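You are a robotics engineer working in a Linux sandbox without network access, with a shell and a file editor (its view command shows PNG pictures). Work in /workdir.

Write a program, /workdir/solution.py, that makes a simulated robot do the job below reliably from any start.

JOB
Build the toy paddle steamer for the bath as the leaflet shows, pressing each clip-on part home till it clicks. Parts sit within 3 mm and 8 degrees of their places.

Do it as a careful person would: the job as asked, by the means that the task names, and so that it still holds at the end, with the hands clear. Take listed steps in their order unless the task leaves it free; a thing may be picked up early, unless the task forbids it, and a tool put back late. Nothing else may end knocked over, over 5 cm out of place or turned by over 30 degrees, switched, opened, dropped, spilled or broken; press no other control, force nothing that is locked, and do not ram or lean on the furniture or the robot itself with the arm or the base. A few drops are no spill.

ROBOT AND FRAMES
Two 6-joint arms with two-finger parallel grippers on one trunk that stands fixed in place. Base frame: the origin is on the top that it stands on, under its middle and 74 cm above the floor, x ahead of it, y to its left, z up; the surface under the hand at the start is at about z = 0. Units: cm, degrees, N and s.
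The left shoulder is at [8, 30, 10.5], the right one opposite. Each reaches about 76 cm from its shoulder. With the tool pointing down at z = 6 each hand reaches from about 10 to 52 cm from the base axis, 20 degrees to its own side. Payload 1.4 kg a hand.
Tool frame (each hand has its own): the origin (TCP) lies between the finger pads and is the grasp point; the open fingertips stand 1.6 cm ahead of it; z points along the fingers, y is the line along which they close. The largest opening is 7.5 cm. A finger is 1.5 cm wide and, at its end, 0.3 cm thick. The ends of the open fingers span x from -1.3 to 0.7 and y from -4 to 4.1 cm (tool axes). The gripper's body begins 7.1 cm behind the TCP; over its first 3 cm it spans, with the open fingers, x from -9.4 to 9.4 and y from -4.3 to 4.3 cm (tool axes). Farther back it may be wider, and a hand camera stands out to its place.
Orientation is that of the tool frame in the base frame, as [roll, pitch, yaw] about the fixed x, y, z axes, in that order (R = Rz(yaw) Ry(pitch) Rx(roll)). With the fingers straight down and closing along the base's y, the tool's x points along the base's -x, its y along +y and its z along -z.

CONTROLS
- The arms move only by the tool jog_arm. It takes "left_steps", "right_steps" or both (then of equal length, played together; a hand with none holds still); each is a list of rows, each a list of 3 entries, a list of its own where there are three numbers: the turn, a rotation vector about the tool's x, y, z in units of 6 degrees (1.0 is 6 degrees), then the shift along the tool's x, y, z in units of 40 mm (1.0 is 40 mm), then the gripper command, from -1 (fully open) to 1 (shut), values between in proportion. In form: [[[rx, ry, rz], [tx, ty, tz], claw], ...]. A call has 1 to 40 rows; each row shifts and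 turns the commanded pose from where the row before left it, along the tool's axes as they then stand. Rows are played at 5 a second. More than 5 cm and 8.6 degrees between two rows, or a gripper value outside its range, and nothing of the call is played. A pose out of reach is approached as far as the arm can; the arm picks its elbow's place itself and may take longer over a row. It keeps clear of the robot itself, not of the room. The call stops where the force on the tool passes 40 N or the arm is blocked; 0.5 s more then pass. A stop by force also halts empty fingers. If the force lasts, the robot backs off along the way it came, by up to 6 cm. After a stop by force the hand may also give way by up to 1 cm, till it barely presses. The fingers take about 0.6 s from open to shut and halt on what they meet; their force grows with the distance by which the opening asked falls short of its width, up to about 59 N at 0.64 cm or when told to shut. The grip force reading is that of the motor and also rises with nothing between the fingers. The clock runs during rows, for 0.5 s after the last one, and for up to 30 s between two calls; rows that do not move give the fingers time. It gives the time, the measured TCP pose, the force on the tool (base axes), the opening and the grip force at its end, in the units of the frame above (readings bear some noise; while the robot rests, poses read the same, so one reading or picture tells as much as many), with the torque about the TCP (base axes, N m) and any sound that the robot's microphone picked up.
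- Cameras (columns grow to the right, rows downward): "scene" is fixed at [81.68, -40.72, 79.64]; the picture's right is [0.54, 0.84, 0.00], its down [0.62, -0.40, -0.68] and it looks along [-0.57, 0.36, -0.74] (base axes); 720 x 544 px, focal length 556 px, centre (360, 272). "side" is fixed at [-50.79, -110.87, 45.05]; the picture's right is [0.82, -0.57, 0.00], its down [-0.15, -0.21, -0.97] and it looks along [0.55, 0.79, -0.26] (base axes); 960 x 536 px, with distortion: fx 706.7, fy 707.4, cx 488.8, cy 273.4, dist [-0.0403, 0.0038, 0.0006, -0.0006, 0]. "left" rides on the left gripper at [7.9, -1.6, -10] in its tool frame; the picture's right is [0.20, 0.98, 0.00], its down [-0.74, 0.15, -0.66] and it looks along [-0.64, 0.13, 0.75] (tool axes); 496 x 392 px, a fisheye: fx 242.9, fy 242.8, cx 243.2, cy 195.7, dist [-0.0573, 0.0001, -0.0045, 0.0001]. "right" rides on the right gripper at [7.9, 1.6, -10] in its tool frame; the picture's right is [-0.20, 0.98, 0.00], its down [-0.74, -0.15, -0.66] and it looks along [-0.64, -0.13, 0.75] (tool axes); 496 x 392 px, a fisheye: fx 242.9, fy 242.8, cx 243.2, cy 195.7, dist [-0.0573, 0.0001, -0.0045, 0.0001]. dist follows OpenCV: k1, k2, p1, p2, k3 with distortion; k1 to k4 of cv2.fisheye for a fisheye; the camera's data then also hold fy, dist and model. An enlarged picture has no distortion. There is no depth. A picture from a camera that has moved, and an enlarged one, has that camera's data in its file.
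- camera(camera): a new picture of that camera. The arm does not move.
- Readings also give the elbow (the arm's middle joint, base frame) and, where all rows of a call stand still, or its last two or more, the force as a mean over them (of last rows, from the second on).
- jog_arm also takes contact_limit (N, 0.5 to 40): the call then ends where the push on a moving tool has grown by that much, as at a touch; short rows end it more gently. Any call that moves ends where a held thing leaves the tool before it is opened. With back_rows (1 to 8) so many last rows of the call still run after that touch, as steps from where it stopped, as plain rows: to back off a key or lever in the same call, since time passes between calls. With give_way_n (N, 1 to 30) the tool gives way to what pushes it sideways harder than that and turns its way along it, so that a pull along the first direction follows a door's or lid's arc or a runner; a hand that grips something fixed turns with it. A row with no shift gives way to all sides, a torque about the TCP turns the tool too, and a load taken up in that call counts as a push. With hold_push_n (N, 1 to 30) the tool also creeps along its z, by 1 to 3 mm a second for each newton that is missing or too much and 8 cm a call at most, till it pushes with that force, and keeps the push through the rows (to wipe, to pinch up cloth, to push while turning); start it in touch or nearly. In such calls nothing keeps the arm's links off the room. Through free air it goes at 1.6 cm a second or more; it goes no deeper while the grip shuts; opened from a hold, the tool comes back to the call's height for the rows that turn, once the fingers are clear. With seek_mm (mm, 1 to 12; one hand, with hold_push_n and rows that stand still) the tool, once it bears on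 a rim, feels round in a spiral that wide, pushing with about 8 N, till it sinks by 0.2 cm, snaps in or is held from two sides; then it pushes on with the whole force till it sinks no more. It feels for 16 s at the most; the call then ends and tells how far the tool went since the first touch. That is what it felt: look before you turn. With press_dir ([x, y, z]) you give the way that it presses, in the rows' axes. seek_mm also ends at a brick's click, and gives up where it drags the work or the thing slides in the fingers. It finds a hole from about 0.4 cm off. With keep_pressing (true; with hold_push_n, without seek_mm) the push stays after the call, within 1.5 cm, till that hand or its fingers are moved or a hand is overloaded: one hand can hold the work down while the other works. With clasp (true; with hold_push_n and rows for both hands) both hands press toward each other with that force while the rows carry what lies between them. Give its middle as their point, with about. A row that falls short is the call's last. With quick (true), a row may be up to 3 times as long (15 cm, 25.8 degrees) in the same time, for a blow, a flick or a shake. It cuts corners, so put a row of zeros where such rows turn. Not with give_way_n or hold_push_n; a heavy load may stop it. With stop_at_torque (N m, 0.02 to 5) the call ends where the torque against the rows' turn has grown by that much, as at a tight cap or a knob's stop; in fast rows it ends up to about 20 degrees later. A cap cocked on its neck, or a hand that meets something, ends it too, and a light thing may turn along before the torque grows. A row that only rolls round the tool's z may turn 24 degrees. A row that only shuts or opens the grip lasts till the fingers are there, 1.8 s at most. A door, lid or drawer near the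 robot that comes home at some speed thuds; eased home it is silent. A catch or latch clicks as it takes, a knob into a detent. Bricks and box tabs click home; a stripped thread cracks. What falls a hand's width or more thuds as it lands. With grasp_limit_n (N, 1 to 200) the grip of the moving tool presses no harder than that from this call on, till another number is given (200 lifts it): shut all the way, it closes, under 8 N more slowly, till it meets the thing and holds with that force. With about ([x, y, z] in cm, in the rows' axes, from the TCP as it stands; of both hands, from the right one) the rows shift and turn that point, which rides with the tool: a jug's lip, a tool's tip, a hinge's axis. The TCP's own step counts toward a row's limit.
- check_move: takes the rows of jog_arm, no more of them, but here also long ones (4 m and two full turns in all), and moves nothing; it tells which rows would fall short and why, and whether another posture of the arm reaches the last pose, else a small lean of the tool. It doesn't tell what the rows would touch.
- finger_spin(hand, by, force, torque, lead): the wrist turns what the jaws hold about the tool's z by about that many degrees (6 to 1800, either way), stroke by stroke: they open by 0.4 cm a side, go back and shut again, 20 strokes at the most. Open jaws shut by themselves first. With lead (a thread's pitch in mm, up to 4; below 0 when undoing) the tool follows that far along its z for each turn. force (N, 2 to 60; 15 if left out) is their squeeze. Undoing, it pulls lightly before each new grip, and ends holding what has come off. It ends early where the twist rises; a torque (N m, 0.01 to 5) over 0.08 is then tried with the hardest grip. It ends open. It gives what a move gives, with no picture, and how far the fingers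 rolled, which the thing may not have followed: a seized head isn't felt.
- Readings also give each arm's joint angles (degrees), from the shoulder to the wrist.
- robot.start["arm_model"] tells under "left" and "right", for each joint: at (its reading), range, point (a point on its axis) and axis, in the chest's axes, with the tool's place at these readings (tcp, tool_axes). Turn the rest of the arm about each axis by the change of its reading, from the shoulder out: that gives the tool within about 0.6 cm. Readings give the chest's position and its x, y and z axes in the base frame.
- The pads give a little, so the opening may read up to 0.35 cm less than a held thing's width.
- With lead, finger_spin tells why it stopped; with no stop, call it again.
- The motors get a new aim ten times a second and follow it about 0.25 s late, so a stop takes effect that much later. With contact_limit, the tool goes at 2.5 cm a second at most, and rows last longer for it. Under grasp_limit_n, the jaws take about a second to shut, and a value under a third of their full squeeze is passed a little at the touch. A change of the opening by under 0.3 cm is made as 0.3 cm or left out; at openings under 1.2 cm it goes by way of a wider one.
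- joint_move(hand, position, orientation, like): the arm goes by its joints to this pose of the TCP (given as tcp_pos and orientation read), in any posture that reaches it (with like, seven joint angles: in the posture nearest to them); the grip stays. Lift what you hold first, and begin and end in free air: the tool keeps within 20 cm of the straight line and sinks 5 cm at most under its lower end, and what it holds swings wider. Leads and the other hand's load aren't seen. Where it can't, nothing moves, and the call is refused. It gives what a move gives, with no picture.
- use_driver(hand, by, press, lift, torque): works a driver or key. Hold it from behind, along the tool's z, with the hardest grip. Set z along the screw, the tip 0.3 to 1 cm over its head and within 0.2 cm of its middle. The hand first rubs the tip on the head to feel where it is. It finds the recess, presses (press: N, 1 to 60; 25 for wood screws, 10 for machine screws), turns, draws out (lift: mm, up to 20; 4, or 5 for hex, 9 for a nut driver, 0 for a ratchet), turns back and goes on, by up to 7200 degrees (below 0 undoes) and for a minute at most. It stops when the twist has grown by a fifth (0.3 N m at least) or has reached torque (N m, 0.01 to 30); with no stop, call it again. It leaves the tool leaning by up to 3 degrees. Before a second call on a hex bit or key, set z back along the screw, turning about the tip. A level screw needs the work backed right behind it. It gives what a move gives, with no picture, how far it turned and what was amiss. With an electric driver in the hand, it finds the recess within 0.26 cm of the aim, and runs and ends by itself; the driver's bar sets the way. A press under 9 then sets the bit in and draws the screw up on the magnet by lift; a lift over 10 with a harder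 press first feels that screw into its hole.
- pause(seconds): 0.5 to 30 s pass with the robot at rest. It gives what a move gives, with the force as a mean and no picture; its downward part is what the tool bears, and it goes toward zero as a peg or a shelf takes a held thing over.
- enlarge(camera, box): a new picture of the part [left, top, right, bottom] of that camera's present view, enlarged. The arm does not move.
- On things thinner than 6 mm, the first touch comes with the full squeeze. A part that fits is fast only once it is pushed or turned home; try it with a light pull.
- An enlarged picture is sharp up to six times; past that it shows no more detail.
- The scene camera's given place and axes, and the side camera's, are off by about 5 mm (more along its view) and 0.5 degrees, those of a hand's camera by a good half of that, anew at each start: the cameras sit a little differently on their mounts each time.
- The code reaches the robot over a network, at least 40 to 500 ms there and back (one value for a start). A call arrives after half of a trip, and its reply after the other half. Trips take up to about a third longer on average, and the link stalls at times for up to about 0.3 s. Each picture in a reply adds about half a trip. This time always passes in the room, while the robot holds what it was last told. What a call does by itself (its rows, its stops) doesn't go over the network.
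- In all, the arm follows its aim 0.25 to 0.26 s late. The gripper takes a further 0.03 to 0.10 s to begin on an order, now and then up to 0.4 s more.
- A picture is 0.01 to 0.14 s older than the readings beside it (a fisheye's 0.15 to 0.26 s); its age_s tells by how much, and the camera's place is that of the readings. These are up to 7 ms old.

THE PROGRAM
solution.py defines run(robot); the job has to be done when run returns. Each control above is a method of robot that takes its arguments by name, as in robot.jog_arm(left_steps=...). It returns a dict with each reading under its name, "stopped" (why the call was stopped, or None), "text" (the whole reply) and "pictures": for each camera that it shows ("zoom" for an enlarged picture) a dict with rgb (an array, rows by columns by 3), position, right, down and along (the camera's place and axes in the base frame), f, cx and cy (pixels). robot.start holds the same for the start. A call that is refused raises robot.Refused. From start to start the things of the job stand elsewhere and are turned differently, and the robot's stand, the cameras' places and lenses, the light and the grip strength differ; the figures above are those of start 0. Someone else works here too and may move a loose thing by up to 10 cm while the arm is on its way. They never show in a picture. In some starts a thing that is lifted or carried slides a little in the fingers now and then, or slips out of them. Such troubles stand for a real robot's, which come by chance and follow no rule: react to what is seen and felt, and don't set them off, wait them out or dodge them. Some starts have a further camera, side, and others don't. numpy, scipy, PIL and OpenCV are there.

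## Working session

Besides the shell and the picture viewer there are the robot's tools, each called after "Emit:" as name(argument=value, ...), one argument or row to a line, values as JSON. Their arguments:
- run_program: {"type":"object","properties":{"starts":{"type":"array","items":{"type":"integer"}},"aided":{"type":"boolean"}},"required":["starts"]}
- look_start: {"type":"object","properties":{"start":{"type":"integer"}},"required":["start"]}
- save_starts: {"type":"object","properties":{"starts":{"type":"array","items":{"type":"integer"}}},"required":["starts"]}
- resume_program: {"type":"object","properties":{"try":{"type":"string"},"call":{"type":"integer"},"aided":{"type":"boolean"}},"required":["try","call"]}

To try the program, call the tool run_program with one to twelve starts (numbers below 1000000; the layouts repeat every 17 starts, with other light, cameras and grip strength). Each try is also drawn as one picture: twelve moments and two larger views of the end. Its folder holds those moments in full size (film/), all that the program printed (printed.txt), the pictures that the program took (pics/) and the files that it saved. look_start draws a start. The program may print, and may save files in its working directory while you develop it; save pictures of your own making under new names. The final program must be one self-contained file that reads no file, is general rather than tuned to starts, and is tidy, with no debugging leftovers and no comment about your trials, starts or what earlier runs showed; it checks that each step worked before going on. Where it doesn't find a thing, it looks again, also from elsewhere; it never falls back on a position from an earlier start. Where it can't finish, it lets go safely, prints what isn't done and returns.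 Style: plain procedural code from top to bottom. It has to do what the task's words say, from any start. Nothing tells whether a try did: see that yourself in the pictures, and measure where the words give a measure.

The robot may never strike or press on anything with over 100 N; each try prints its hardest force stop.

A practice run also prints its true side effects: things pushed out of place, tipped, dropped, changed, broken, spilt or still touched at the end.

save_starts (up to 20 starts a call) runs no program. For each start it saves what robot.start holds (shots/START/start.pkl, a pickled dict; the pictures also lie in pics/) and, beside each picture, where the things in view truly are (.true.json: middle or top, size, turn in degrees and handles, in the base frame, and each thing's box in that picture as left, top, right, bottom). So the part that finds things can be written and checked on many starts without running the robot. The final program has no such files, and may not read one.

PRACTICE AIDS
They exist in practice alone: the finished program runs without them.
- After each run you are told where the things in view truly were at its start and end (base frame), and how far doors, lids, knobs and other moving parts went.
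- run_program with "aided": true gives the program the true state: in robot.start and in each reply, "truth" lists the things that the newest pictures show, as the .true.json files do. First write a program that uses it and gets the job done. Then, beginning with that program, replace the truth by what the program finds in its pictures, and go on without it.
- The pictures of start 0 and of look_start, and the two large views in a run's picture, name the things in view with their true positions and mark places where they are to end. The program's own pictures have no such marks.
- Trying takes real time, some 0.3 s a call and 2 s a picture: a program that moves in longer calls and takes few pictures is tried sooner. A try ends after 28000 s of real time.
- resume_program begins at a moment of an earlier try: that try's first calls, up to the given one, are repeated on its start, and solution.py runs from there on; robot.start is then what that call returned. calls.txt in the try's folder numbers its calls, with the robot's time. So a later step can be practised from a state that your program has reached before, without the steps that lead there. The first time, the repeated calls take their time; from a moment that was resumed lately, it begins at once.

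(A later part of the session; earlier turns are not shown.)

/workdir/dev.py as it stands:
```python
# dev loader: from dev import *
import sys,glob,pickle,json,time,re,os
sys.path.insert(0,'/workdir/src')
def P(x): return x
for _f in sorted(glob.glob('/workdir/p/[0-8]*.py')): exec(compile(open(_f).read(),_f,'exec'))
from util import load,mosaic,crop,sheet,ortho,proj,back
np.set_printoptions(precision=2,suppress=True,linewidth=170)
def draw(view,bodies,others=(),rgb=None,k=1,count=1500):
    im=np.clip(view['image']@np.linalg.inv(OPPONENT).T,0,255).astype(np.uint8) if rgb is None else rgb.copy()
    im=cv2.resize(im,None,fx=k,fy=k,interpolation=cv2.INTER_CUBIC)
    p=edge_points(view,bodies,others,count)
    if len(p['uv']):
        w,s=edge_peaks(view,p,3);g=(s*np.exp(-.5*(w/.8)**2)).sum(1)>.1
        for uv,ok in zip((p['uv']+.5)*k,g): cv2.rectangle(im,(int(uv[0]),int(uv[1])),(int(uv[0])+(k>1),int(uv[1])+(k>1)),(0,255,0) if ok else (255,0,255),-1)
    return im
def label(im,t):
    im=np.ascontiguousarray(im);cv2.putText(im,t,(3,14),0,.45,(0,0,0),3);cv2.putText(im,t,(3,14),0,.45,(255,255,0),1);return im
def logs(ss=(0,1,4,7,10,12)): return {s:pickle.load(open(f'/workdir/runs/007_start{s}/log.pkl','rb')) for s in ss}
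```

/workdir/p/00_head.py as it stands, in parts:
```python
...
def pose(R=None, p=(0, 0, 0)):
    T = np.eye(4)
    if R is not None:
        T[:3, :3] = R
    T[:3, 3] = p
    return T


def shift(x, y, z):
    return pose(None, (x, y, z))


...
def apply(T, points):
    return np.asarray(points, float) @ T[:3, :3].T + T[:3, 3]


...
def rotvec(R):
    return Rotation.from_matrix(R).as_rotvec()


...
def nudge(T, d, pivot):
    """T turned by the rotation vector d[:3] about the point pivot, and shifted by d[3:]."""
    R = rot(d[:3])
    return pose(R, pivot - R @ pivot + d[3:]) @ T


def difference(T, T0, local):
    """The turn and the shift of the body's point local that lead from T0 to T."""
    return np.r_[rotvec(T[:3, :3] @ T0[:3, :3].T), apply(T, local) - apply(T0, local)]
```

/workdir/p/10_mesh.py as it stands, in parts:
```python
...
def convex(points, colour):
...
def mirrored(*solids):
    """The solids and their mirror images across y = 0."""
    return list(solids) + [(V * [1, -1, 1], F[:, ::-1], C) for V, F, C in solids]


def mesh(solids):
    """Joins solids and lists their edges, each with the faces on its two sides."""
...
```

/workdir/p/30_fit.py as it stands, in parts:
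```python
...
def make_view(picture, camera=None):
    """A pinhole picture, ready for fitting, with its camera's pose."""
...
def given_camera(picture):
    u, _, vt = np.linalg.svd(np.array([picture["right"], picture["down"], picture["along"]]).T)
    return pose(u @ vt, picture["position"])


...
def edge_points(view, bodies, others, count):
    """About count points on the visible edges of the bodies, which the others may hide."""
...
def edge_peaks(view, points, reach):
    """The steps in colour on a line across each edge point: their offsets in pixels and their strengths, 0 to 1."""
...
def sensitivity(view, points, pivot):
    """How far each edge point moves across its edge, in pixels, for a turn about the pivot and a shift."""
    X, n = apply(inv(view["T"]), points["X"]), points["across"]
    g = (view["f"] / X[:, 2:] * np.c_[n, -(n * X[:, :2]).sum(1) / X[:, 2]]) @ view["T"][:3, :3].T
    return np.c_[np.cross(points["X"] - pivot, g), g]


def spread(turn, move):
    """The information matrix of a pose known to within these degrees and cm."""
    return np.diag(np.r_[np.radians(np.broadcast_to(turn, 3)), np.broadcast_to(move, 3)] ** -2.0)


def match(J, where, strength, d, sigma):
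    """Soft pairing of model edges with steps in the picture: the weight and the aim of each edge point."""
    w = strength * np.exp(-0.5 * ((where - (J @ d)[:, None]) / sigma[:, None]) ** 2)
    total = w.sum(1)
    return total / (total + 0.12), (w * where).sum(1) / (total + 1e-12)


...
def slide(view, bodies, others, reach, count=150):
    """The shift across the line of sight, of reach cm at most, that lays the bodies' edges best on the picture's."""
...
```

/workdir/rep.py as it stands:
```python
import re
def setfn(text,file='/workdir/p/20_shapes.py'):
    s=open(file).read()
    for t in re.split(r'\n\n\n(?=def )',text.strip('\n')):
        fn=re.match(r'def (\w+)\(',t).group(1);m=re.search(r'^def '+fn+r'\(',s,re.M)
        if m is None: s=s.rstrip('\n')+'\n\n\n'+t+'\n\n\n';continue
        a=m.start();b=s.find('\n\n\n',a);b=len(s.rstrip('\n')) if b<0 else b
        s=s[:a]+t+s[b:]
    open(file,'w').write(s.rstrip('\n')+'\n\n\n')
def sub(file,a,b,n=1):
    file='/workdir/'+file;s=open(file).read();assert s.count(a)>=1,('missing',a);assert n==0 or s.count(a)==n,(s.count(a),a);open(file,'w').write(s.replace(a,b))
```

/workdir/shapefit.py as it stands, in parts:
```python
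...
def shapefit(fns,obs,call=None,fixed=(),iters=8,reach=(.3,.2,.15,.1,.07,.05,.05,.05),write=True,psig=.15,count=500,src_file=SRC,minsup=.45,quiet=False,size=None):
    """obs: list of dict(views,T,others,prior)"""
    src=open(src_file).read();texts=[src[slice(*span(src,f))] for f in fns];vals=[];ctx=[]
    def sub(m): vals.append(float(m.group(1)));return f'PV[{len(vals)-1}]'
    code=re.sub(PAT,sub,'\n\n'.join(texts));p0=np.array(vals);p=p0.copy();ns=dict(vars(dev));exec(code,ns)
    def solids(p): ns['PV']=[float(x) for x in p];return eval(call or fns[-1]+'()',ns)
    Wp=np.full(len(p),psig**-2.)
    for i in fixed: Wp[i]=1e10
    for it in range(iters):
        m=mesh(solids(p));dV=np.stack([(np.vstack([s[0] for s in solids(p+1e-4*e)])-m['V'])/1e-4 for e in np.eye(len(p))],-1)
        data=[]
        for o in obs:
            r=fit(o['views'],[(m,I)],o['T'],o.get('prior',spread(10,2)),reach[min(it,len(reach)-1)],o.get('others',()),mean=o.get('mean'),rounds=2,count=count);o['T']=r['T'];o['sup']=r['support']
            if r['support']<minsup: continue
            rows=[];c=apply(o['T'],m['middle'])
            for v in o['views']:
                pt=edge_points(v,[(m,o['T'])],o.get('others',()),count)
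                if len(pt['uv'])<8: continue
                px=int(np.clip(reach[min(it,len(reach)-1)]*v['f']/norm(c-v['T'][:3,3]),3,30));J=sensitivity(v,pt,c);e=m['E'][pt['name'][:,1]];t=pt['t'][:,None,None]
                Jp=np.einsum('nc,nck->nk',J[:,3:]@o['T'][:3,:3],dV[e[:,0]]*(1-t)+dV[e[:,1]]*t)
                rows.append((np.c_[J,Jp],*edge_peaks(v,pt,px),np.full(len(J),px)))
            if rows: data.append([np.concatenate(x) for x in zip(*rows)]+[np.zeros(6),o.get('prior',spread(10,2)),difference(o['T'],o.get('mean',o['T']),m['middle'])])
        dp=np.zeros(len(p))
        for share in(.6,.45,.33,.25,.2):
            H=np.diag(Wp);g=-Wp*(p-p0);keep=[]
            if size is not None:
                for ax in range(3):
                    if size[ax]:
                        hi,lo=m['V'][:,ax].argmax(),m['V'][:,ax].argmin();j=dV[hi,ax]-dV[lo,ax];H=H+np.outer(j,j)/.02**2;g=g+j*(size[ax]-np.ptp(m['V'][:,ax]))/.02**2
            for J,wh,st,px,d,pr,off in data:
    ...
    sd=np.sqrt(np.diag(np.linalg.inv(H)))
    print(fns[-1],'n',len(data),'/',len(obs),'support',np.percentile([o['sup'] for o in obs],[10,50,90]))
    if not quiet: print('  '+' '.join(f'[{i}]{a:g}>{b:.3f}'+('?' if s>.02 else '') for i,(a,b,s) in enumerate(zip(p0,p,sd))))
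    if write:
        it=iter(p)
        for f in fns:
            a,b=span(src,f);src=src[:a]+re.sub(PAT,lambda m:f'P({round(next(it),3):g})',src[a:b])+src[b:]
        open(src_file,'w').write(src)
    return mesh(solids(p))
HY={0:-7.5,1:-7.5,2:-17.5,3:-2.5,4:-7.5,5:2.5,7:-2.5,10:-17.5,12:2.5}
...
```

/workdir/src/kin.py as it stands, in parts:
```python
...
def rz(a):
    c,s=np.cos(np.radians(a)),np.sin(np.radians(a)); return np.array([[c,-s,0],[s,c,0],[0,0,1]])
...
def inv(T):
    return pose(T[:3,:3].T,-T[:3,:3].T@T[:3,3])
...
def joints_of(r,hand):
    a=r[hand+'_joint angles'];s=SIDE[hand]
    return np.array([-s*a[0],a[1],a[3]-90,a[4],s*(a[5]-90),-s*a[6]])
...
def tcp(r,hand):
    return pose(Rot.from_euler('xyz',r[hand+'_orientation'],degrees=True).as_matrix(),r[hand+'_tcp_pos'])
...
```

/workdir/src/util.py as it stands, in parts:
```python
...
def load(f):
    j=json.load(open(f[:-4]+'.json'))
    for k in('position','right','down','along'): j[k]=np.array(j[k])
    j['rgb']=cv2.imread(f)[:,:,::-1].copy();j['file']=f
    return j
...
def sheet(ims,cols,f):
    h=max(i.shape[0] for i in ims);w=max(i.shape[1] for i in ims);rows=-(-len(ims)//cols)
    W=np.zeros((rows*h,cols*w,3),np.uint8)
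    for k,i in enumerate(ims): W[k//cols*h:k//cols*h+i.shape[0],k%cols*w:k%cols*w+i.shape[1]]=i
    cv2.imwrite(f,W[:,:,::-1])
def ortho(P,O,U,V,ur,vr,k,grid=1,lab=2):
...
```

View /workdir/v/a.jpg

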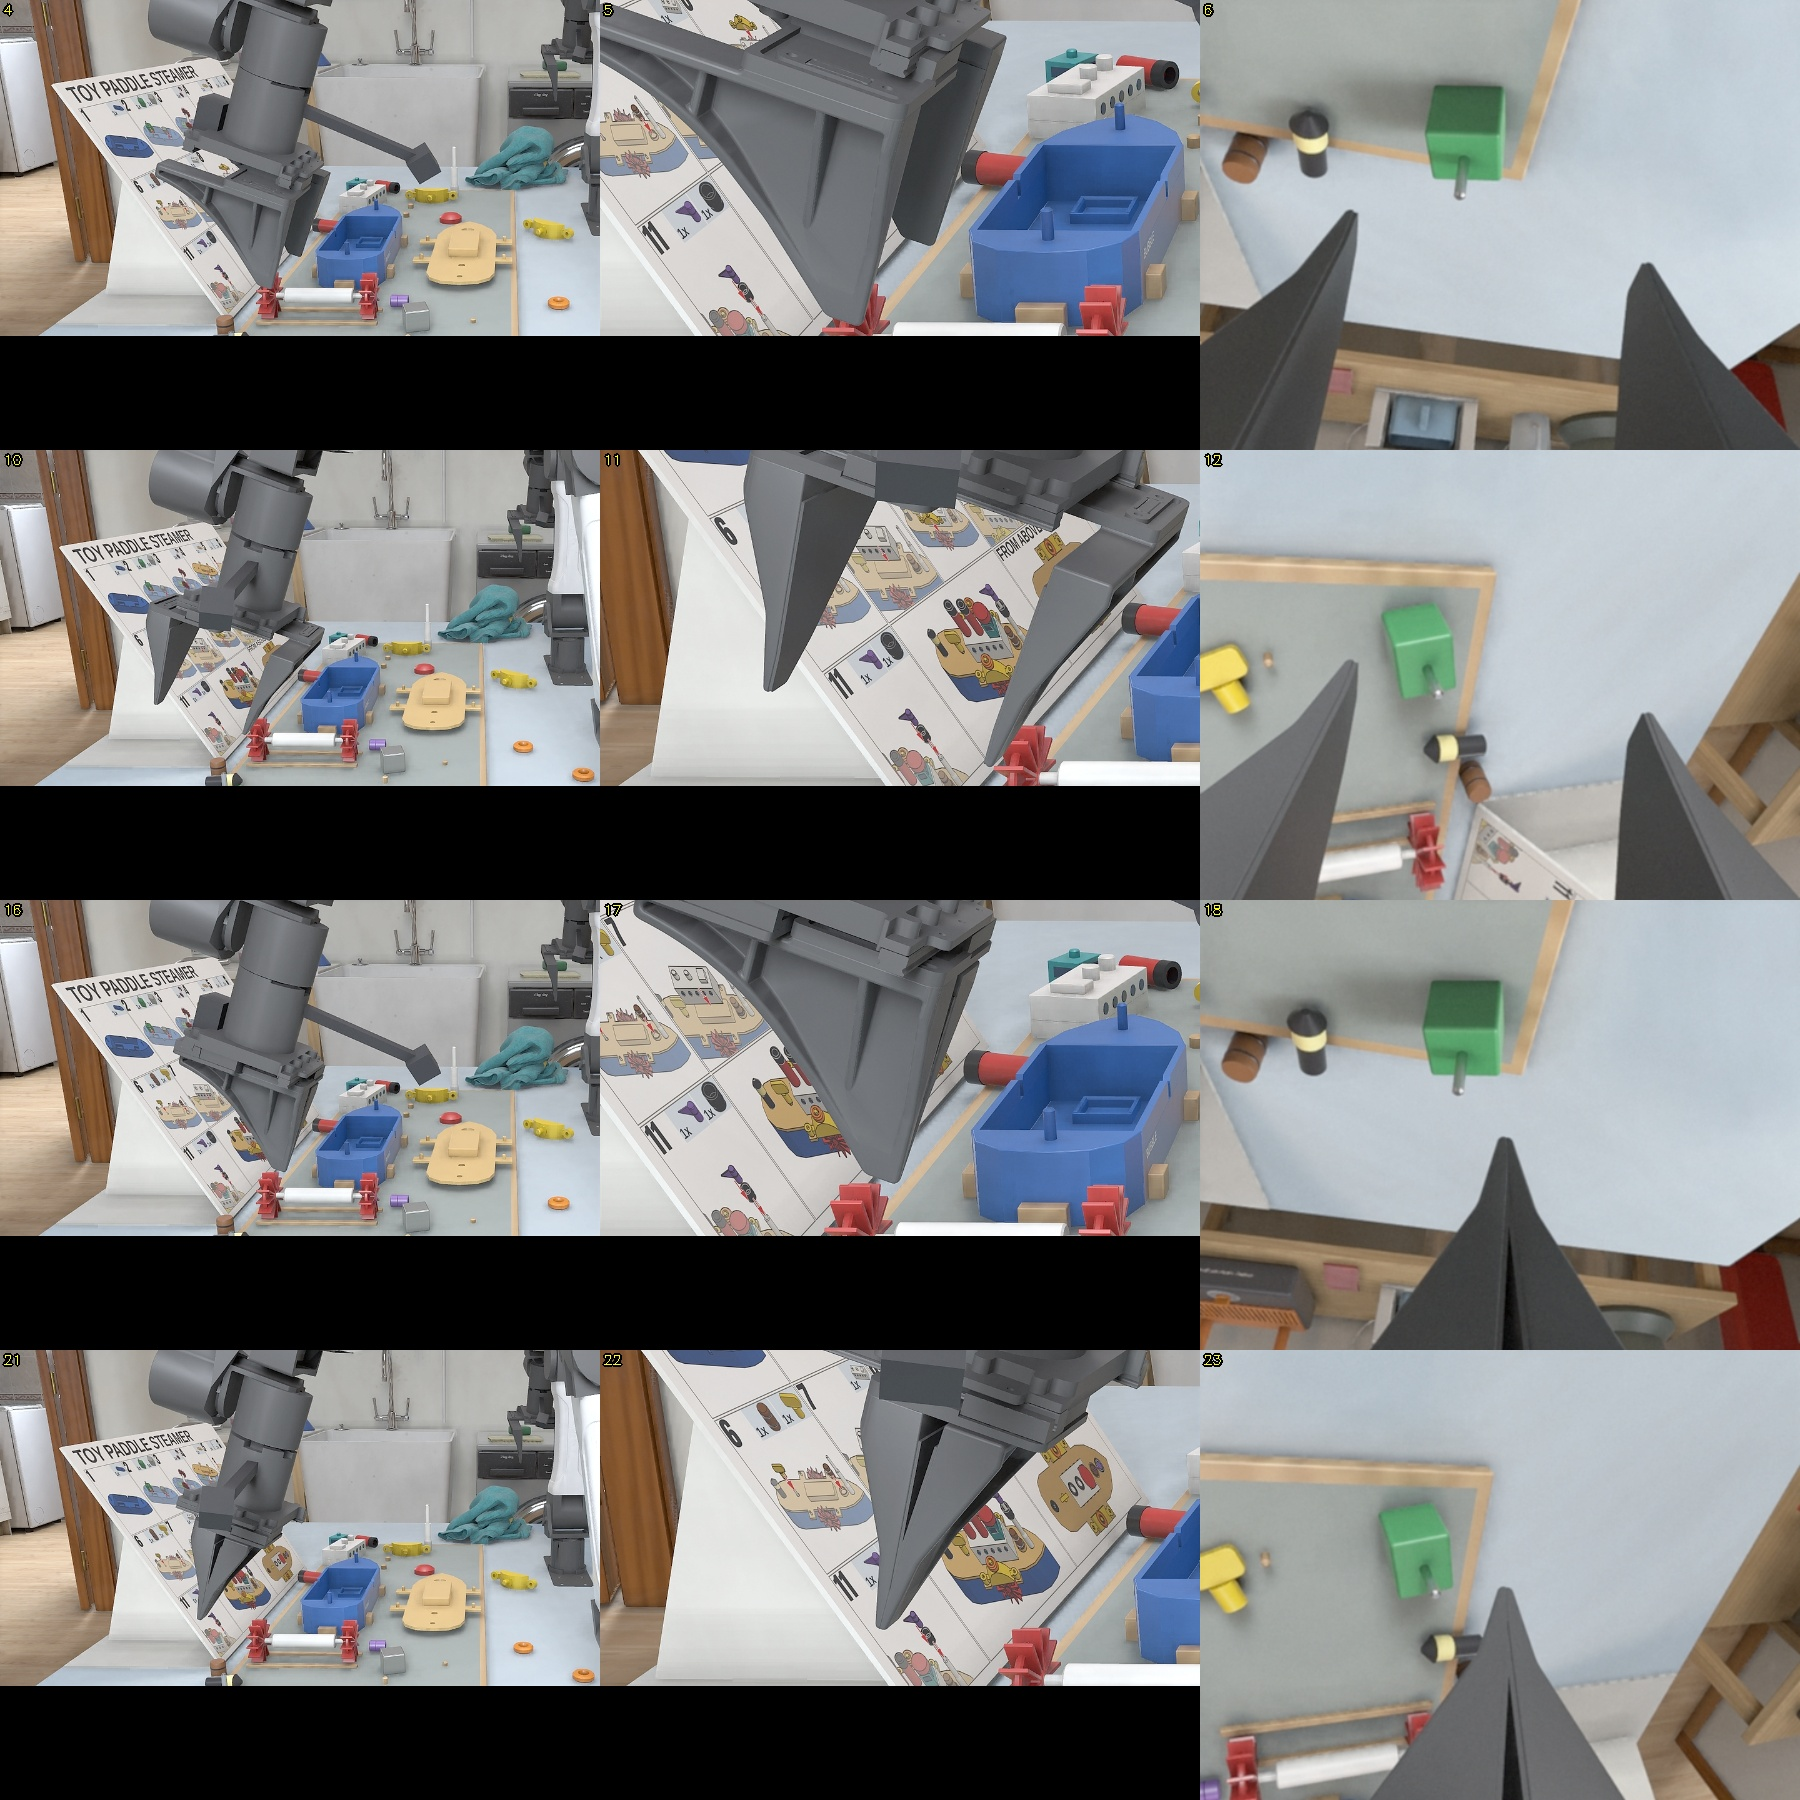

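```bash
cd /workdir; python - <<'E'
from dev import *
def T(p,o): return pose(Rotation.from_euler('xyz',o,degrees=True).as_matrix(),p)
A=T([41.73, 29.9, 14.01], [180.0, 19.7, 179.4]);B=T([45.86, 34.33, 15.46], [160.4, 0.4, 90.5])
ims=[]
for n,M,ax,ur,vr,k in((17,A,0,(-11,5),(-3,9),52),(22,B,1,(-8,8),(-3,9),52),(16,A,0,(-17,15),(-3,25),26),(21,B,1,(-16,16),(-3,25),26)):
    p=load(f'runs/006_start4/pics/{n:03d}_zoom.png');p['rgb']=(255*(p['rgb']/255.)**.7).astype(np.uint8)
    ims.append(ortho(p,M[:3,3],M[:3,ax],-M[:3,2],ur,vr,k,grid=1 if k>30 else 2,lab=2 if k>30 else 4))
sheet(ims,2,'v/a.jpg')
E
```

```text
(no output)
```

View /workdir/v/a.jpg

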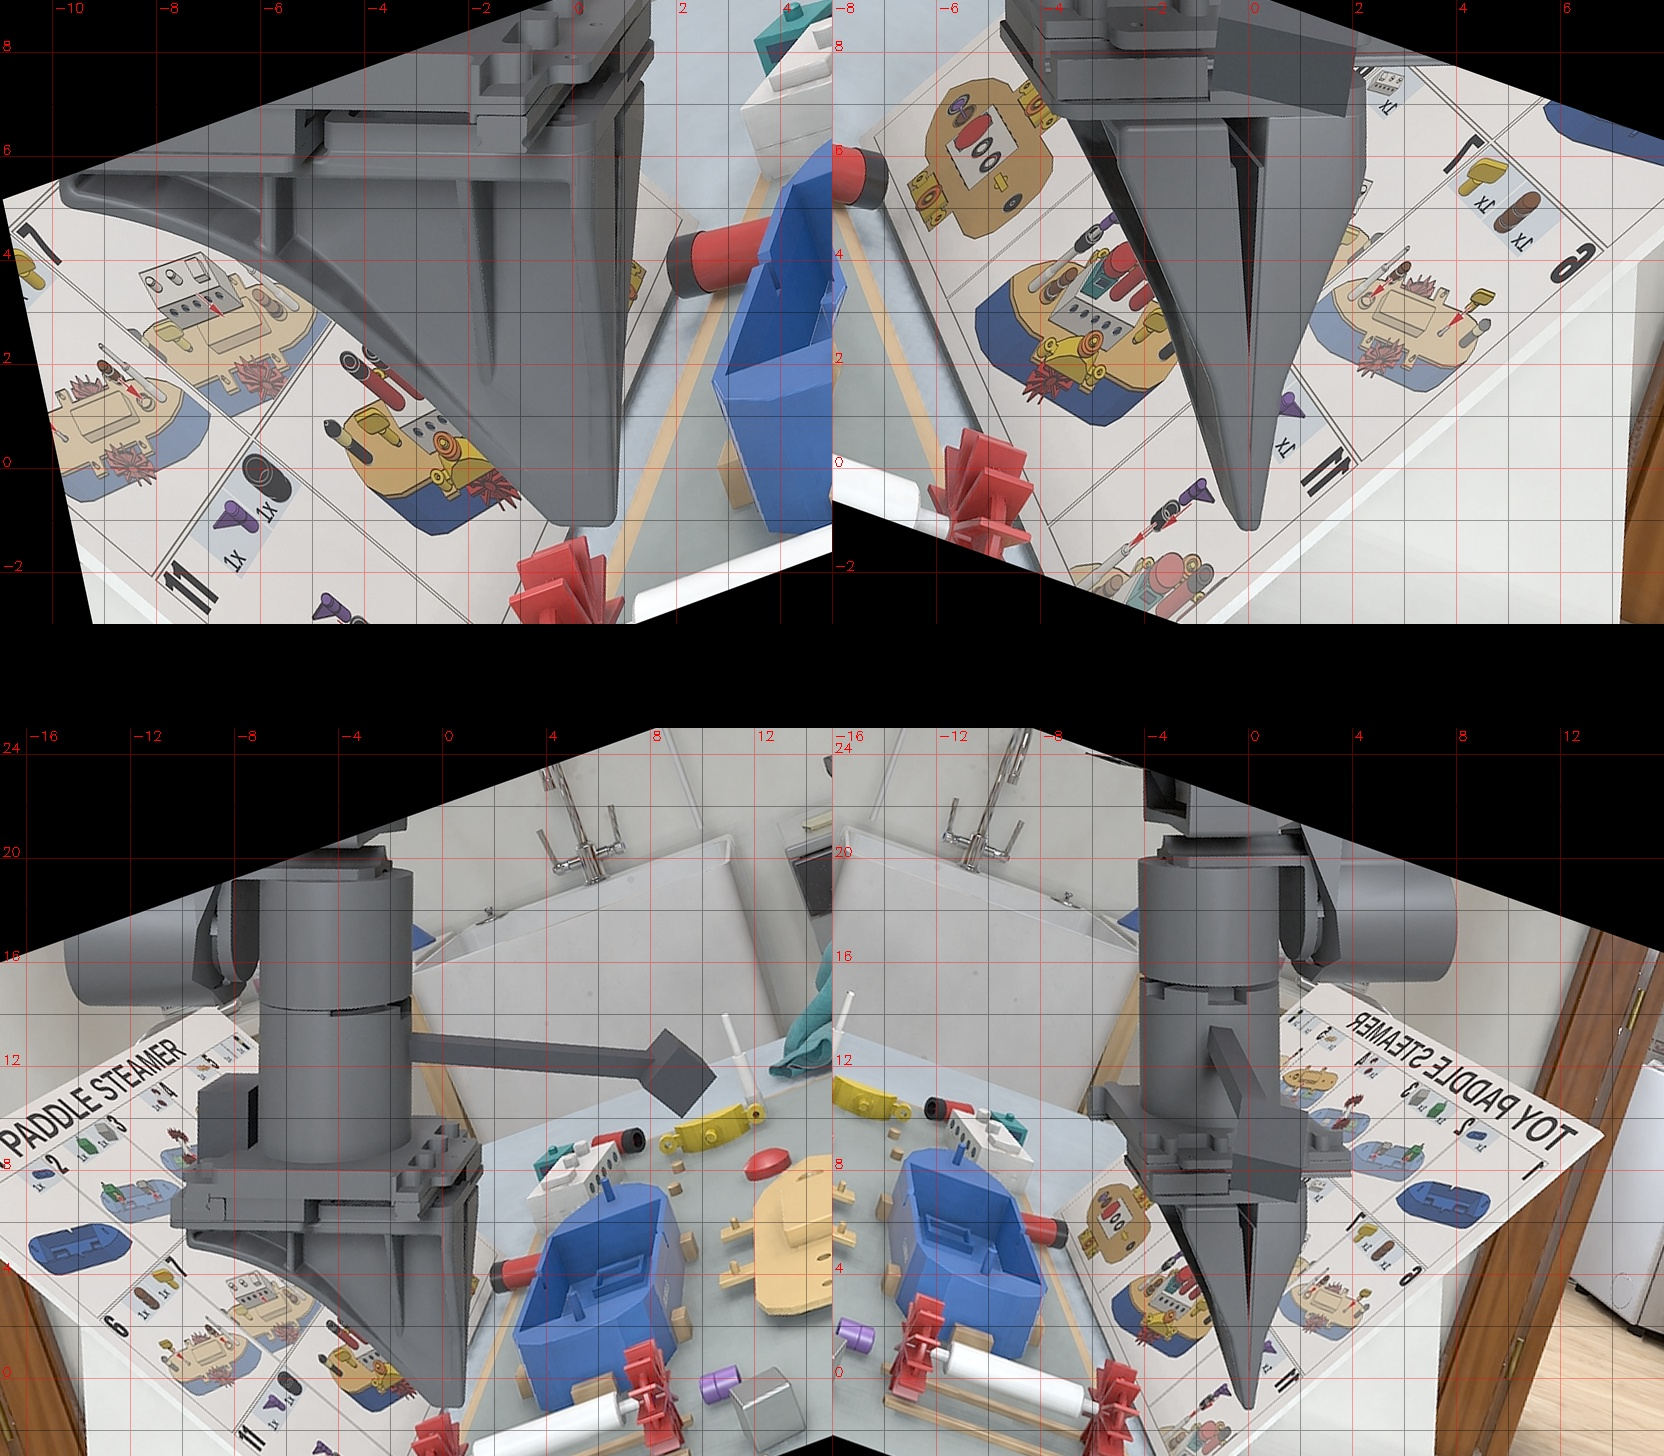

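```bash
cd /workdir; python - <<'E'
from rep import *
setfn('''
def finger_shape():
    """One finger in the tool's frame, with its pad at y = 0."""
    levels = ((1.6, P(-0.45), P(0.5), 0, P(0.17)), (1.45, P(-0.7), P(0.66), 0, P(0.24)), (P(-1.0), P(-2.8), 0.7, 0, P(0.7)),
              (-3.3, P(-5.7), P(0.75), P(0.1), P(1.6)), (P(-4.8), -9.4, P(0.8), P(0.2), P(2.15)), (-6.2, -9.4, P(0.8), P(0.25), P(2.15)))
    rings = [[(x, y, z) for x in (back, front) for y in (inner, outer)] for z, back, front, inner, outer in levels]
    return [convex(a + b, "hand") for a, b in zip(rings, rings[1:])]


def jaws(gap):
    return mirrored(*[put(s, shift(0, gap / 2, 0)) for s in finger_shape()])
''')
s=open('shapefit.py').read()
s=s.replace("def solids(p): ns['PV']=[float(x) for x in p];return eval(call or fns[-1]+'()',ns)","def solids(p,arg=None): ns['PV']=[float(x) for x in p];ns['arg']=arg;return eval(call or fns[-1]+'()',ns)")
s=s.replace("""        m=mesh(solids(p));dV=np.stack([(np.vstack([s[0] for s in solids(p+1e-4*e)])-m['V'])/1e-4 for e in np.eye(len(p))],-1)
        data=[]
        for o in obs:
""","""        MS={}
        for arg in {o.get('arg') for o in obs}:
            m=mesh(solids(p,arg));MS[arg]=m,np.stack([(np.vstack([s[0] for s in solids(p+1e-4*e,arg)])-m['V'])/1e-4 for e in np.eye(len(p))],-1)
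        data=[]
        for o in obs:
            m,dV=MS[o.get('arg')]
""")
s=s.replace("return mesh(solids(p))","return mesh(solids(p,obs[0].get('arg')))")
s=s.replace("r=fit(o['views'],[(m,I)],o['T'],o.get('prior',spread(10,2)),reach[min(it,len(reach)-1)],o.get('others',()),mean","r=fit(o['views'],[(m,I)],o['T'],o.get('prior',spread(10,2)),reach[min(it,len(reach)-1)],o.get('others',()),pivot=o.get('pivot'),mean")
s=s.replace("c=apply(o['T'],m['middle'])","c=apply(o['T'],o.get('pivot',m['middle']))").replace("o.get('mean',o['T']),m['middle'])","o.get('mean',o['T']),o.get('pivot',m['middle']))")
open('shapefit.py','w').write(s)
E
cat > t8.py <<'E'
from shapefit import *
import kin
L=logs();obs=[]
for s in L:
    for h in('left','right'):
        for e in [e for e in L[s] if e['tag']=='fingers' and e['hand']==h][:3]:
            C=inv(kin.tcp(e['r'],h))@given_camera(e['pic']);v=make_view(e['pic'],C);g=round(e['r'][h+'_finger_gap'],1);g=7.49 if g>7 else g
            m=mesh(jaws(g));T=I.copy();T[:3,3]+=slide(v,[(m,T)],(),.7)
            obs.append(dict(views=[v],T=T,mean=I,arg=g,prior=spread(.4,.3),pivot=C[:3,3],s=s,h=h,C=C))
for k in range(2): m=shapefit(['finger_shape','jaws'],obs,call='jaws(arg)',reach=(.3,.25,.2,.15,.1,.08,.06),iters=7,minsup=.3,psig=.2)
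for o in obs[:18]: print(o['s'],o['h'],o['arg'],'%.2f'%o['sup'],np.degrees(rotvec(o['T'][:3,:3])),apply(o['T'],[0,0,1]), o['C'][:3,3])
print(np.mean([apply(o['T'],[0,0,1]) for o in obs],0))
E
python t8.py
```

```text
jaws n 36 / 36 support [0.55 0.61 0.68]
  [0]-0.45>-0.494? [1]0.5>0.422? [2]0.17>0.106? [3]-0.7>-1.348? [4]0.66>0.703? [5]0.24>0.075 [6]-1>-1.732? [7]-2.8>-3.288? [8]0.7>0.670 [9]-5.7>-4.375? [10]0.75>0.789? [11]0.1>0.016 [12]1.6>1.285 [13]-4.8>-5.865? [14]0.8>0.685? [15]0.2>0.217 [16]2.15>2.382 [17]0.8>-0.217? [18]0.25>0.103 [19]2.15>2.482?
jaws n 36 / 36 support [0.47 0.62 0.68]
  [0]-0.494>-0.413? [1]0.422>0.084? [2]0.106>0.174? [3]-1.348>-1.071? [4]0.703>0.769? [5]0.075>-0.105 [6]-1.732>-2.100? [7]-3.288>-3.524? [8]0.67>0.736 [9]-4.375>-4.257? [10]0.789>0.786? [11]0.016>0.020 [12]1.285>1.288 [13]-5.865>-6.282? [14]0.685>0.604? [15]0.217>0.222 [16]2.382>2.396 [17]-0.217>-0.221? [18]0.103>0.134 [19]2.482>2.349?
0 left 7.49 0.64 [-1.36  0.25 -0.56] [0.34 0.1  0.5 ] [  7.8   -1.7  -10.04]
0 left 3.8 0.69 [-0.63 -0.87  0.02] [0.53 0.04 0.21] [  7.79  -1.69 -10.04]
0 left 0.0 0.53 [-0.13  0.92  0.41] [0.06 0.12 1.26] [  7.8   -1.71 -10.04]
0 right 7.49 0.66 [ 1.17 -0.71  0.77] [ 0.18 -0.22  1.02] [ 7.76  1.6  -9.95]
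0 right 3.8 0.62 [ 0.6  -0.56  0.47] [ 0.46 -0.14  0.61] [ 7.74  1.62 -9.96]
0 right 0.0 0.47 [0.46 0.63 0.9 ] [ 0.1  -0.21  1.45] [ 7.75  1.62 -9.96]
1 left 7.49 0.62 [-0.2  -0.64 -0.02] [ 0.58 -0.05  0.27] [  7.77  -1.59 -10.03]
1 left 3.8 0.63 [-0.57 -1.02 -0.47] [ 0.73 -0.09  0.06] [  7.78  -1.57 -10.05]
1 left 0.0 0.51 [-0.01 -0.23 -0.09] [ 0.28 -0.06  0.97] [  7.75  -1.57 -10.06]
1 right 7.49 0.42 [ 0.06  0.53 -0.17] [0.15 0.01 1.62] [  7.85   1.8  -10.04]
1 right 3.8 0.46 [-0.55  0.43  0.51] [0.31 0.25 1.4 ] [  7.85   1.8  -10.03]
1 right 0.0 0.48 [0.   1.16 0.26] [0.66 0.52 1.14] [  7.85   1.8  -10.04]
4 left 7.49 0.62 [-0.81 -0.11  0.37] [0.26 0.24 0.48] [  7.79  -1.54 -10.02]
4 left 3.8 0.64 [-0.89 -1.11 -0.12] [0.42 0.17 0.22] [  7.78  -1.57 -10.03]
4 left 0.0 0.55 [-0.27  0.24 -0.48] [0.13 0.19 1.  ] [  7.8   -1.56 -10.02]
4 right 7.49 0.68 [1.63 0.15 0.31] [ 0.34 -0.02  0.52] [  7.86   1.76 -10.03]
4 right 3.8 0.61 [ 0.49 -1.03 -2.15] [ 0.5  -0.08  0.15] [  7.9    1.75 -10.02]
4 right 0.0 0.61 [0.68 0.66 0.75] [0.53 0.04 0.59] [  7.89   1.76 -10.01]
[0.33 0.12 0.85]
```

```bash
cd /workdir; python - <<'E'
from rep import *
setfn('''
def finger_shape():
    """One finger in the tool's frame, with its pad at y = 0."""
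    levels = ((1.6, -0.55, 0.6, 0, P(0.2)), (P(-1.0), P(-2.8), 0.7, 0, P(0.7)),
              (P(-5.0), P(-7.0), P(0.8), P(0.2), P(2.15)), (-6.2, -9.4, 0.8, 0.25, 2.15))
    rings = [[(x, y, z) for x in (back, front) for y in (inner, outer)] for z, back, front, inner, outer in levels]
    return [convex(a + b, "hand") for a, b in zip(rings, rings[1:])]
''')
E
cat > t8.py <<'E'
from shapefit import *
import kin
L=logs((0,4));ims=[]
for s,h in((0,'left'),(4,'right')):
    for e in [e for e in L[s] if e['tag']=='fingers' and e['hand']==h][:3]:
        C=inv(kin.tcp(e['r'],h))@given_camera(e['pic']);v=make_view(e['pic'],C);g=e['r'][h+'_finger_gap']
        ims.append(draw(v,[(mesh(jaws(g)),I)],rgb=(255*(e['pic']['rgb']/255.)**.55).astype(np.uint8),k=2)[300:,40:-40])
sheet([ims[i] for i in(0,3,1,4,2,5)],2,'v/a.jpg')
E
python t8.py
```

```text
(no output)
```

View /workdir/v/a.jpg

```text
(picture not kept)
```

```bash
cd /workdir; cat > t8.py <<'E'
from shapefit import *
import kin
def build(p,gap):
    lv=((p[0],p[1],p[2],0,p[3]),(p[4],p[5],p[6],0,p[7]),(p[8],p[9],p[10],p[11],p[12]),(-6.6,-9.4,p[10],p[11]+.05,p[12]+p[13]))
    rings=[[(x,y+gap/2,z) for x in(b,f) for y in(i,o)] for z,b,f,i,o in lv]
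    return mirrored(*[convex(a+b,'hand') for a,b in zip(rings,rings[1:])])
p0=np.array([1.3,-.7,.55,.17,-1.5,-3.2,.65,.65,-5.4,-7.5,.8,.2,2.25,0.02]);p=p0.copy();L=logs();obs=[]
for s in L:
    for h in('left','right'):
        vs=[]
        for e in [e for e in L[s] if e['tag']=='fingers' and e['hand']==h][:3]:
            C=inv(kin.tcp(e['r'],h))@given_camera(e['pic']);v=make_view(e['pic'],C);g=round(e['r'][h+'_finger_gap'],1);v['g']=7.49 if g>7 else g;vs.append(v)
        obs.append(dict(views=vs,T=I.copy(),c=C[:3,3],s=s,h=h))
pr=spread(.3,.25)
for reach in(14,12,10,8,6,5,4,3,3,3):
    MS={}
    for g in {v['g'] for o in obs for v in o['views']}:
        m=mesh(build(p,g));MS[g]=m,np.stack([(np.vstack([s[0] for s in build(p+1e-4*e,g)])-m['V'])/1e-4 for e in np.eye(len(p))],-1)
    data=[]
    for o in obs:
        rows=[]
        for v in o['views']:
            m,dV=MS[v['g']];pt=edge_points(v,[(m,o['T'])],(),900);pt={k:x[pt['border']&(pt['X'][:,2]>-5.8)] for k,x in pt.items()};J=sensitivity(v,pt,apply(o['T'],o['c']));e=m['E'][pt['name'][:,1]];t=pt['t'][:,None,None]
            rows.append((np.c_[J,np.einsum('nc,nck->nk',J[:,3:]@o['T'][:3,:3],dV[e[:,0]]*(1-t)+dV[e[:,1]]*t)],*edge_peaks(v,pt,reach)))
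        data.append([np.concatenate(x) for x in zip(*rows)]+[np.zeros(6),difference(o['T'],I,o['c'])])
    dp=np.zeros(len(p))
    for share in(.6,.45,.33,.25):
        H=np.eye(len(p))/.3**2;g=-(p-p0)/.3**2;keep=[]
        for J,wh,st,d,off in data:
            sg=np.full(len(J),max(share*reach,.7));w,aim=match(J,wh,st,np.r_[d,dp],sg);JW=J.T*(w/sg**2/15);A=JW@J;b=JW@aim;Ai=np.linalg.inv(A[:6,:6]+pr);b[:6]-=pr@off
            H=H+A[6:,6:]-A[6:,:6]@Ai@A[:6,6:];g=g+b[6:]-A[6:,:6]@Ai@b[:6];keep.append((Ai,b[:6],A[:6,6:],w.mean()))
        dp=np.linalg.solve(H,g)
        for dd,(Ai,b,B,w) in zip(data,keep): dd[3]=Ai@(b-B@dp)
    p=p+dp
    for o,dd in zip(obs,data): o['T']=nudge(o['T'],dd[3],apply(o['T'],o['c']))
print(np.round(p,3).tolist(),np.sqrt(np.diag(np.linalg.inv(H))))
for o,k in zip(obs,keep): d=difference(o['T'],I,o['c']);print(o['s'],o['h'],'%.2f'%k[3],np.degrees(d[:3]),d[3:],apply(o['T'],[0,0,1])-[0,0,1])
pickle.dump({(o['s'],o['h']):inv(o['T'])@o['views'][0]['T'] for o in obs},open('v/mounts.pkl','wb'))
sheet([draw(v,[(MS[v['g']][0],obs[1]['T'])],k=2)[300:800,140:-140] for v in obs[1]['views']],3,'v/a.jpg')
E
python t8.py
```

```text
[1.315, -0.717, 0.599, 0.226, -1.588, -2.829, 0.744, 0.646, -5.793, -7.032, 0.966, 0.375, 2.256, -0.274] [0.07 0.07 0.06 0.01 0.07 0.06 0.06 0.01 0.07 0.1  0.06 0.02 0.01 0.05]
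0 left 0.78 [-0.59 -0.04 -0.46] [ 0.08 -0.07 -0.23] [ 0.09  0.11 -0.25]
0 right 0.73 [ 0.62 -0.11  0.79] [-0.05 -0.01  0.26] [-0.05 -0.23  0.23]
1 left 0.75 [-0.34 -0.01 -0.56] [ 0.34 -0.2  -0.49] [ 0.35 -0.06 -0.5 ]
1 right 0.39 [0.02 0.44 0.18] [0.18 0.33 0.2 ] [0.27 0.3  0.26]
4 left 0.80 [-0.73 -0.19 -0.36] [ 0.04  0.04 -0.25] [ 0.01  0.23 -0.29]
4 right 0.74 [ 0.81 -0.08  0.11] [ 0.11  0.13 -0.22] [ 0.1  -0.04 -0.25]
7 left 0.76 [-0.72  0.07 -0.07] [ 0.21 -0.09 -0.21] [ 0.23  0.05 -0.22]
7 right 0.72 [ 1.01 -0.05  0.58] [-0.11  0.39  0.45] [-0.1   0.11  0.42]
10 left 0.73 [-0.75  0.06 -0.59] [-0.26  0.08  0.51] [-0.24  0.3   0.5 ]
10 right 0.74 [0.37 0.38 0.45] [ 0.13  0.14 -0.01] [0.21 0.01 0.03]
12 left 0.72 [-0.62 -0.05 -0.74] [-0.17  0.19  0.04] [-0.16  0.41  0.01]
12 right 0.79 [0.61 0.09 0.41] [ 0.29  0.65 -0.3 ] [ 0.32  0.47 -0.31]
```

View /workdir/v/a.jpg

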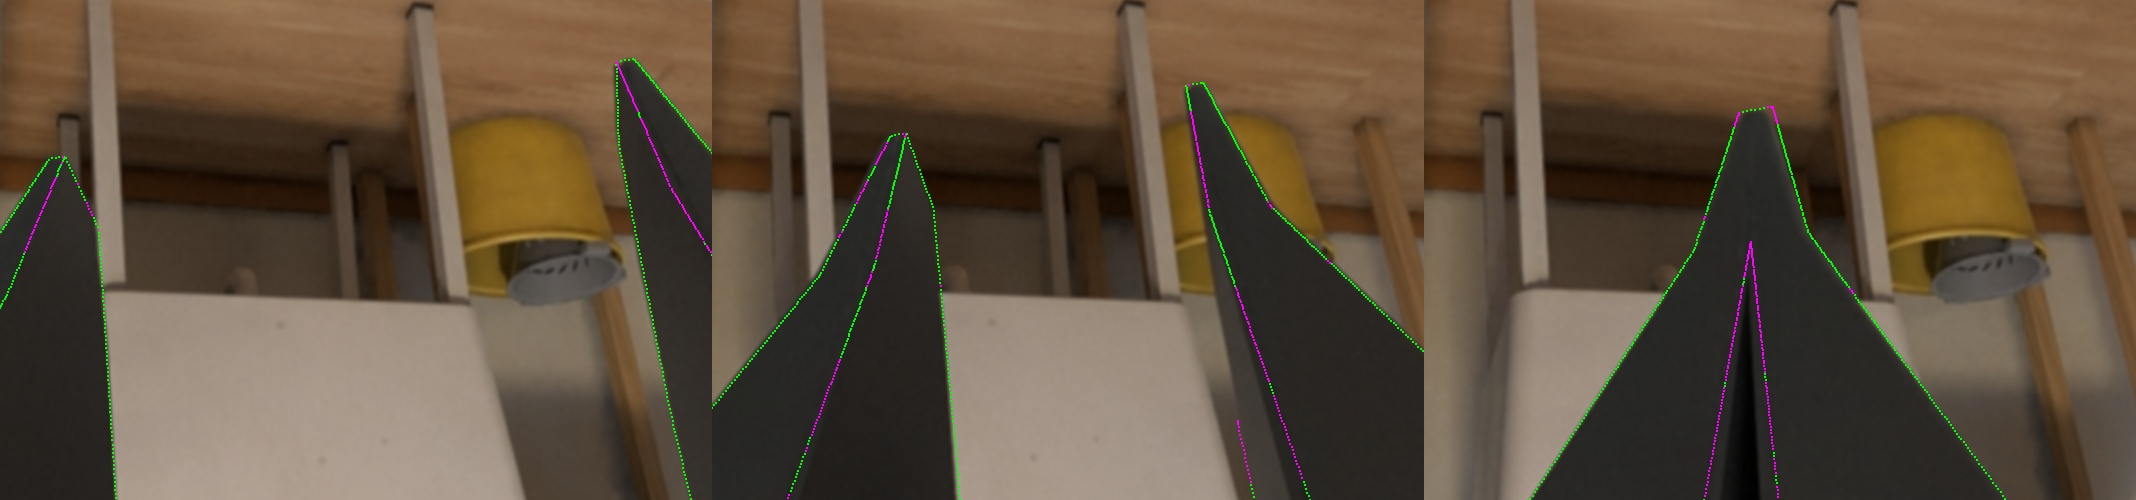

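```bash
cd /workdir; python - <<'E'
s=open('t8.py').read()
a=s.index('def build');b=s.index('p0=np')
s=s[:a]+'''def build(p,gap):
    lv=((p[0],p[1],p[2],0,0,p[3]),(p[4],p[5],p[6],p[14],p[15],p[7]),(p[8],p[9],p[10],p[16],p[11],p[12]),(-6.6,-9.4,p[10],p[16]+.05,p[11]+.05,p[12]+p[13]))
    rings=[[(x,y+gap/2,z) for x,y in((b,ib),(b,max(o,ib+.1)),(f,i),(f,o))] for z,b,f,ib,i,o in lv]
    return mirrored(*[convex(a+b,'hand') for a,b in zip(rings,rings[1:])])
'''+s[b:]
s=s.replace("[1.3,-.7,.55,.17,-1.5,-3.2,.65,.65,-5.4,-7.5,.8,.2,2.25,0.02]","[1.3,-.7,.6,.2,-1.55,-3.1,.7,.65,-5.6,-7.3,.8,.3,2.25,0.02,.08,.05,.3]").replace("in(14,12,10,8,6,5,4,3,3,3)","in(14,12,10,8,6,5,4,3,3,3,3,3)")
open('t8.py','w').write(s)
E
python t8.py
```

```text
[1.326, -0.705, 0.61, 0.238, -1.6, -3.029, 0.765, 0.655, -5.92, -6.879, 1.007, 0.3, 2.296, -0.008, 0.05, 0.055, 0.331] [0.07 0.07 0.06 0.01 0.07 0.07 0.06 0.01 0.07 0.11 0.06 0.3  0.01 0.06 0.01 0.3  0.02]
0 left 0.79 [-0.67 -0.07 -0.52] [ 0.06 -0.08 -0.22] [ 0.06  0.12 -0.25]
0 right 0.79 [ 0.71 -0.11  0.83] [-0.08  0.01  0.27] [-0.08 -0.24  0.23]
1 left 0.76 [-0.39 -0.04 -0.63] [ 0.32 -0.21 -0.49] [ 0.33 -0.05 -0.51]
1 right 0.43 [0.14 0.39 0.25] [0.22 0.39 0.13] [0.3  0.33 0.18]
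4 left 0.81 [-0.83 -0.21 -0.41] [ 0.01  0.02 -0.24] [-0.02  0.24 -0.29]
4 right 0.75 [ 0.9  -0.09  0.2 ] [ 0.08  0.15 -0.21] [ 0.07 -0.05 -0.25]
7 left 0.77 [-0.79  0.07 -0.12] [ 0.18 -0.11 -0.2 ] [ 0.2   0.06 -0.22]
7 right 0.77 [ 1.05 -0.11  0.63] [-0.13  0.4   0.46] [-0.13  0.11  0.41]
10 left 0.79 [-0.79  0.03 -0.64] [-0.29  0.07  0.52] [-0.27  0.31  0.5 ]
10 right 0.79 [0.45 0.36 0.47] [0.1  0.15 0.  ] [0.18 0.   0.04]
12 left 0.77 [-0.68 -0.05 -0.77] [-0.2   0.19  0.05] [-0.19  0.42  0.03]
12 right 0.80 [0.66 0.05 0.47] [ 0.27  0.66 -0.3 ] [ 0.3   0.47 -0.31]
```

```bash
cd /workdir; python - <<'E'
from rep import *
setfn('''
def finger_shape():
    """One finger in the tool's frame, with its pad at y = 0, lofted through (z, back, front, inner, outer)."""
    levels = ((1.33, -0.7, 0.61, 0, 0.24), (-1.6, -3.03, 0.76, 0.05, 0.655), (-5.9, -6.9, 1.0, 0.32, 2.3),
              (-6.6, -9.4, 1.0, 0.37, 2.3))
    rings = [[(x, y, z) for x in (back, front) for y in (inner, outer)] for z, back, front, inner, outer in levels]
    return [convex(a + b, "hand") for a, b in zip(rings, rings[1:])]
''')
E
cat > t9.py <<'E'
from shapefit import *
import kin
L=logs();M=pickle.load(open('v/mounts.pkl','rb'));J=mesh(jaws(7.49));pieces=[(SHAPES['hull'],I),(SHAPES['board'],I)];out=[]
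for s in L:
  for h in('left','right'):
    for e in [e for e in L[s] if e['tag']=='hull' and e['hand']==h]:
        T=kin.tcp(e['r'],h);v=make_view(e['pic'],T@M[s,h]);oth=[(J,T)];best=None;B0=pose(rz(-90),(42.45,HY[s],.9))
        for dz in(0,-1,1):
            B=shift(0,0,dz)@B0;B[:3,3]+=slide(v,[(pieces[0][0],B)],oth,3.5)
            for rs in(1.2,.6):
                r=fit([v],pieces[:1],B,spread(4,1.5),rs,oth);r=fit([v],pieces[:1],r['T'],spread(4,1.5),rs*.7,oth)
                if best is None or r['support']>best['support']: best=r
            if best['support']>.72: break
        r=fit([v],pieces,best['T'],spread(4,1.5),.1,oth,count=900)
        out.append(dict(s=s,h=h,q=kin.joints_of(e['r'],h),T=T,C=inv(r['T'])@v['T'],sup=best['support'],info=r['information'],given=inv(T)@given_camera(e['pic']),F=e['r'][h+'_wrist_force'],Tq=e['r'][h+'_wrist_torque']))
    print(s,h,np.array([o['sup'] for o in out if o['s']==s and o['h']==h]))
pickle.dump(out,open('v/arm.pkl','wb'))
E
time python t9.py
```

```text
0 left [0.36 0.38 0.38 0.38 0.29 0.42 0.81 0.34 0.77 0.39 0.28 0.42 0.44 0.38 0.8  0.37 0.82 0.36 0.35 0.3  0.41 0.8 ]
0 right [0.31 0.31 0.57 0.83 0.83 0.84 0.82 0.52 0.44 0.42 0.33 0.83 0.81 0.82 0.84 0.31 0.29 0.3  0.78 0.62 0.32]
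1 left [0.78 0.79 0.79 0.78 0.81 0.83 0.77 0.78 0.8  0.82 0.81 0.81 0.81 0.8  0.79 0.82 0.77 0.8  0.75 0.82 0.81 0.79]
1 right [0.82 0.81 0.81 0.8  0.83 0.82 0.84 0.81 0.84 0.78 0.83 0.84 0.81 0.82 0.82 0.82 0.8  0.83 0.77 0.8  0.84 0.82]
4 left [0.79 0.81 0.84 0.77 0.79 0.78 0.8  0.78 0.8  0.79 0.78 0.8  0.81 0.81 0.84 0.81 0.83 0.8  0.8  0.77 0.77]
4 right [0.78 0.84 0.82 0.82 0.79 0.79 0.8  0.8  0.84 0.83 0.78 0.79 0.83 0.83 0.82 0.85 0.84 0.81 0.84 0.8  0.8  0.78]
7 left [0.82 0.83 0.81 0.78 0.82 0.82 0.81 0.84 0.83 0.81 0.84 0.83 0.83 0.83 0.83 0.84 0.86 0.82 0.82 0.82 0.83 0.83]
7 right [0.83 0.78 0.78 0.82 0.79 0.77 0.79 0.81 0.83 0.76 0.81 0.81 0.8  0.79 0.79 0.78 0.79 0.8  0.81 0.84]
10 left [0.84 0.81 0.81 0.8  0.79 0.81 0.8  0.81 0.8  0.81 0.83 0.81 0.82 0.82 0.79 0.82 0.82 0.83 0.8  0.82 0.84]
10 right [0.81 0.84 0.81 0.84 0.84 0.82 0.79 0.83 0.8  0.77 0.84 0.84 0.82 0.82 0.86 0.85 0.84 0.83 0.85 0.85 0.8 ]
12 left [0.82 0.84 0.82 0.82 0.83 0.83 0.81 0.85 0.82 0.55 0.81 0.81 0.85 0.81 0.82 0.81 0.82 0.83 0.82 0.82 0.83 0.81]
12 right [0.85 0.79 0.84 0.79 0.81 0.84 0.79 0.81 0.79 0.82 0.79 0.81 0.83 0.84 0.8  0.8  0.81 0.82 0.8  0.82 0.81]
real	0m31.653s
user	0m31.304s
sys	0m0.256s
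```

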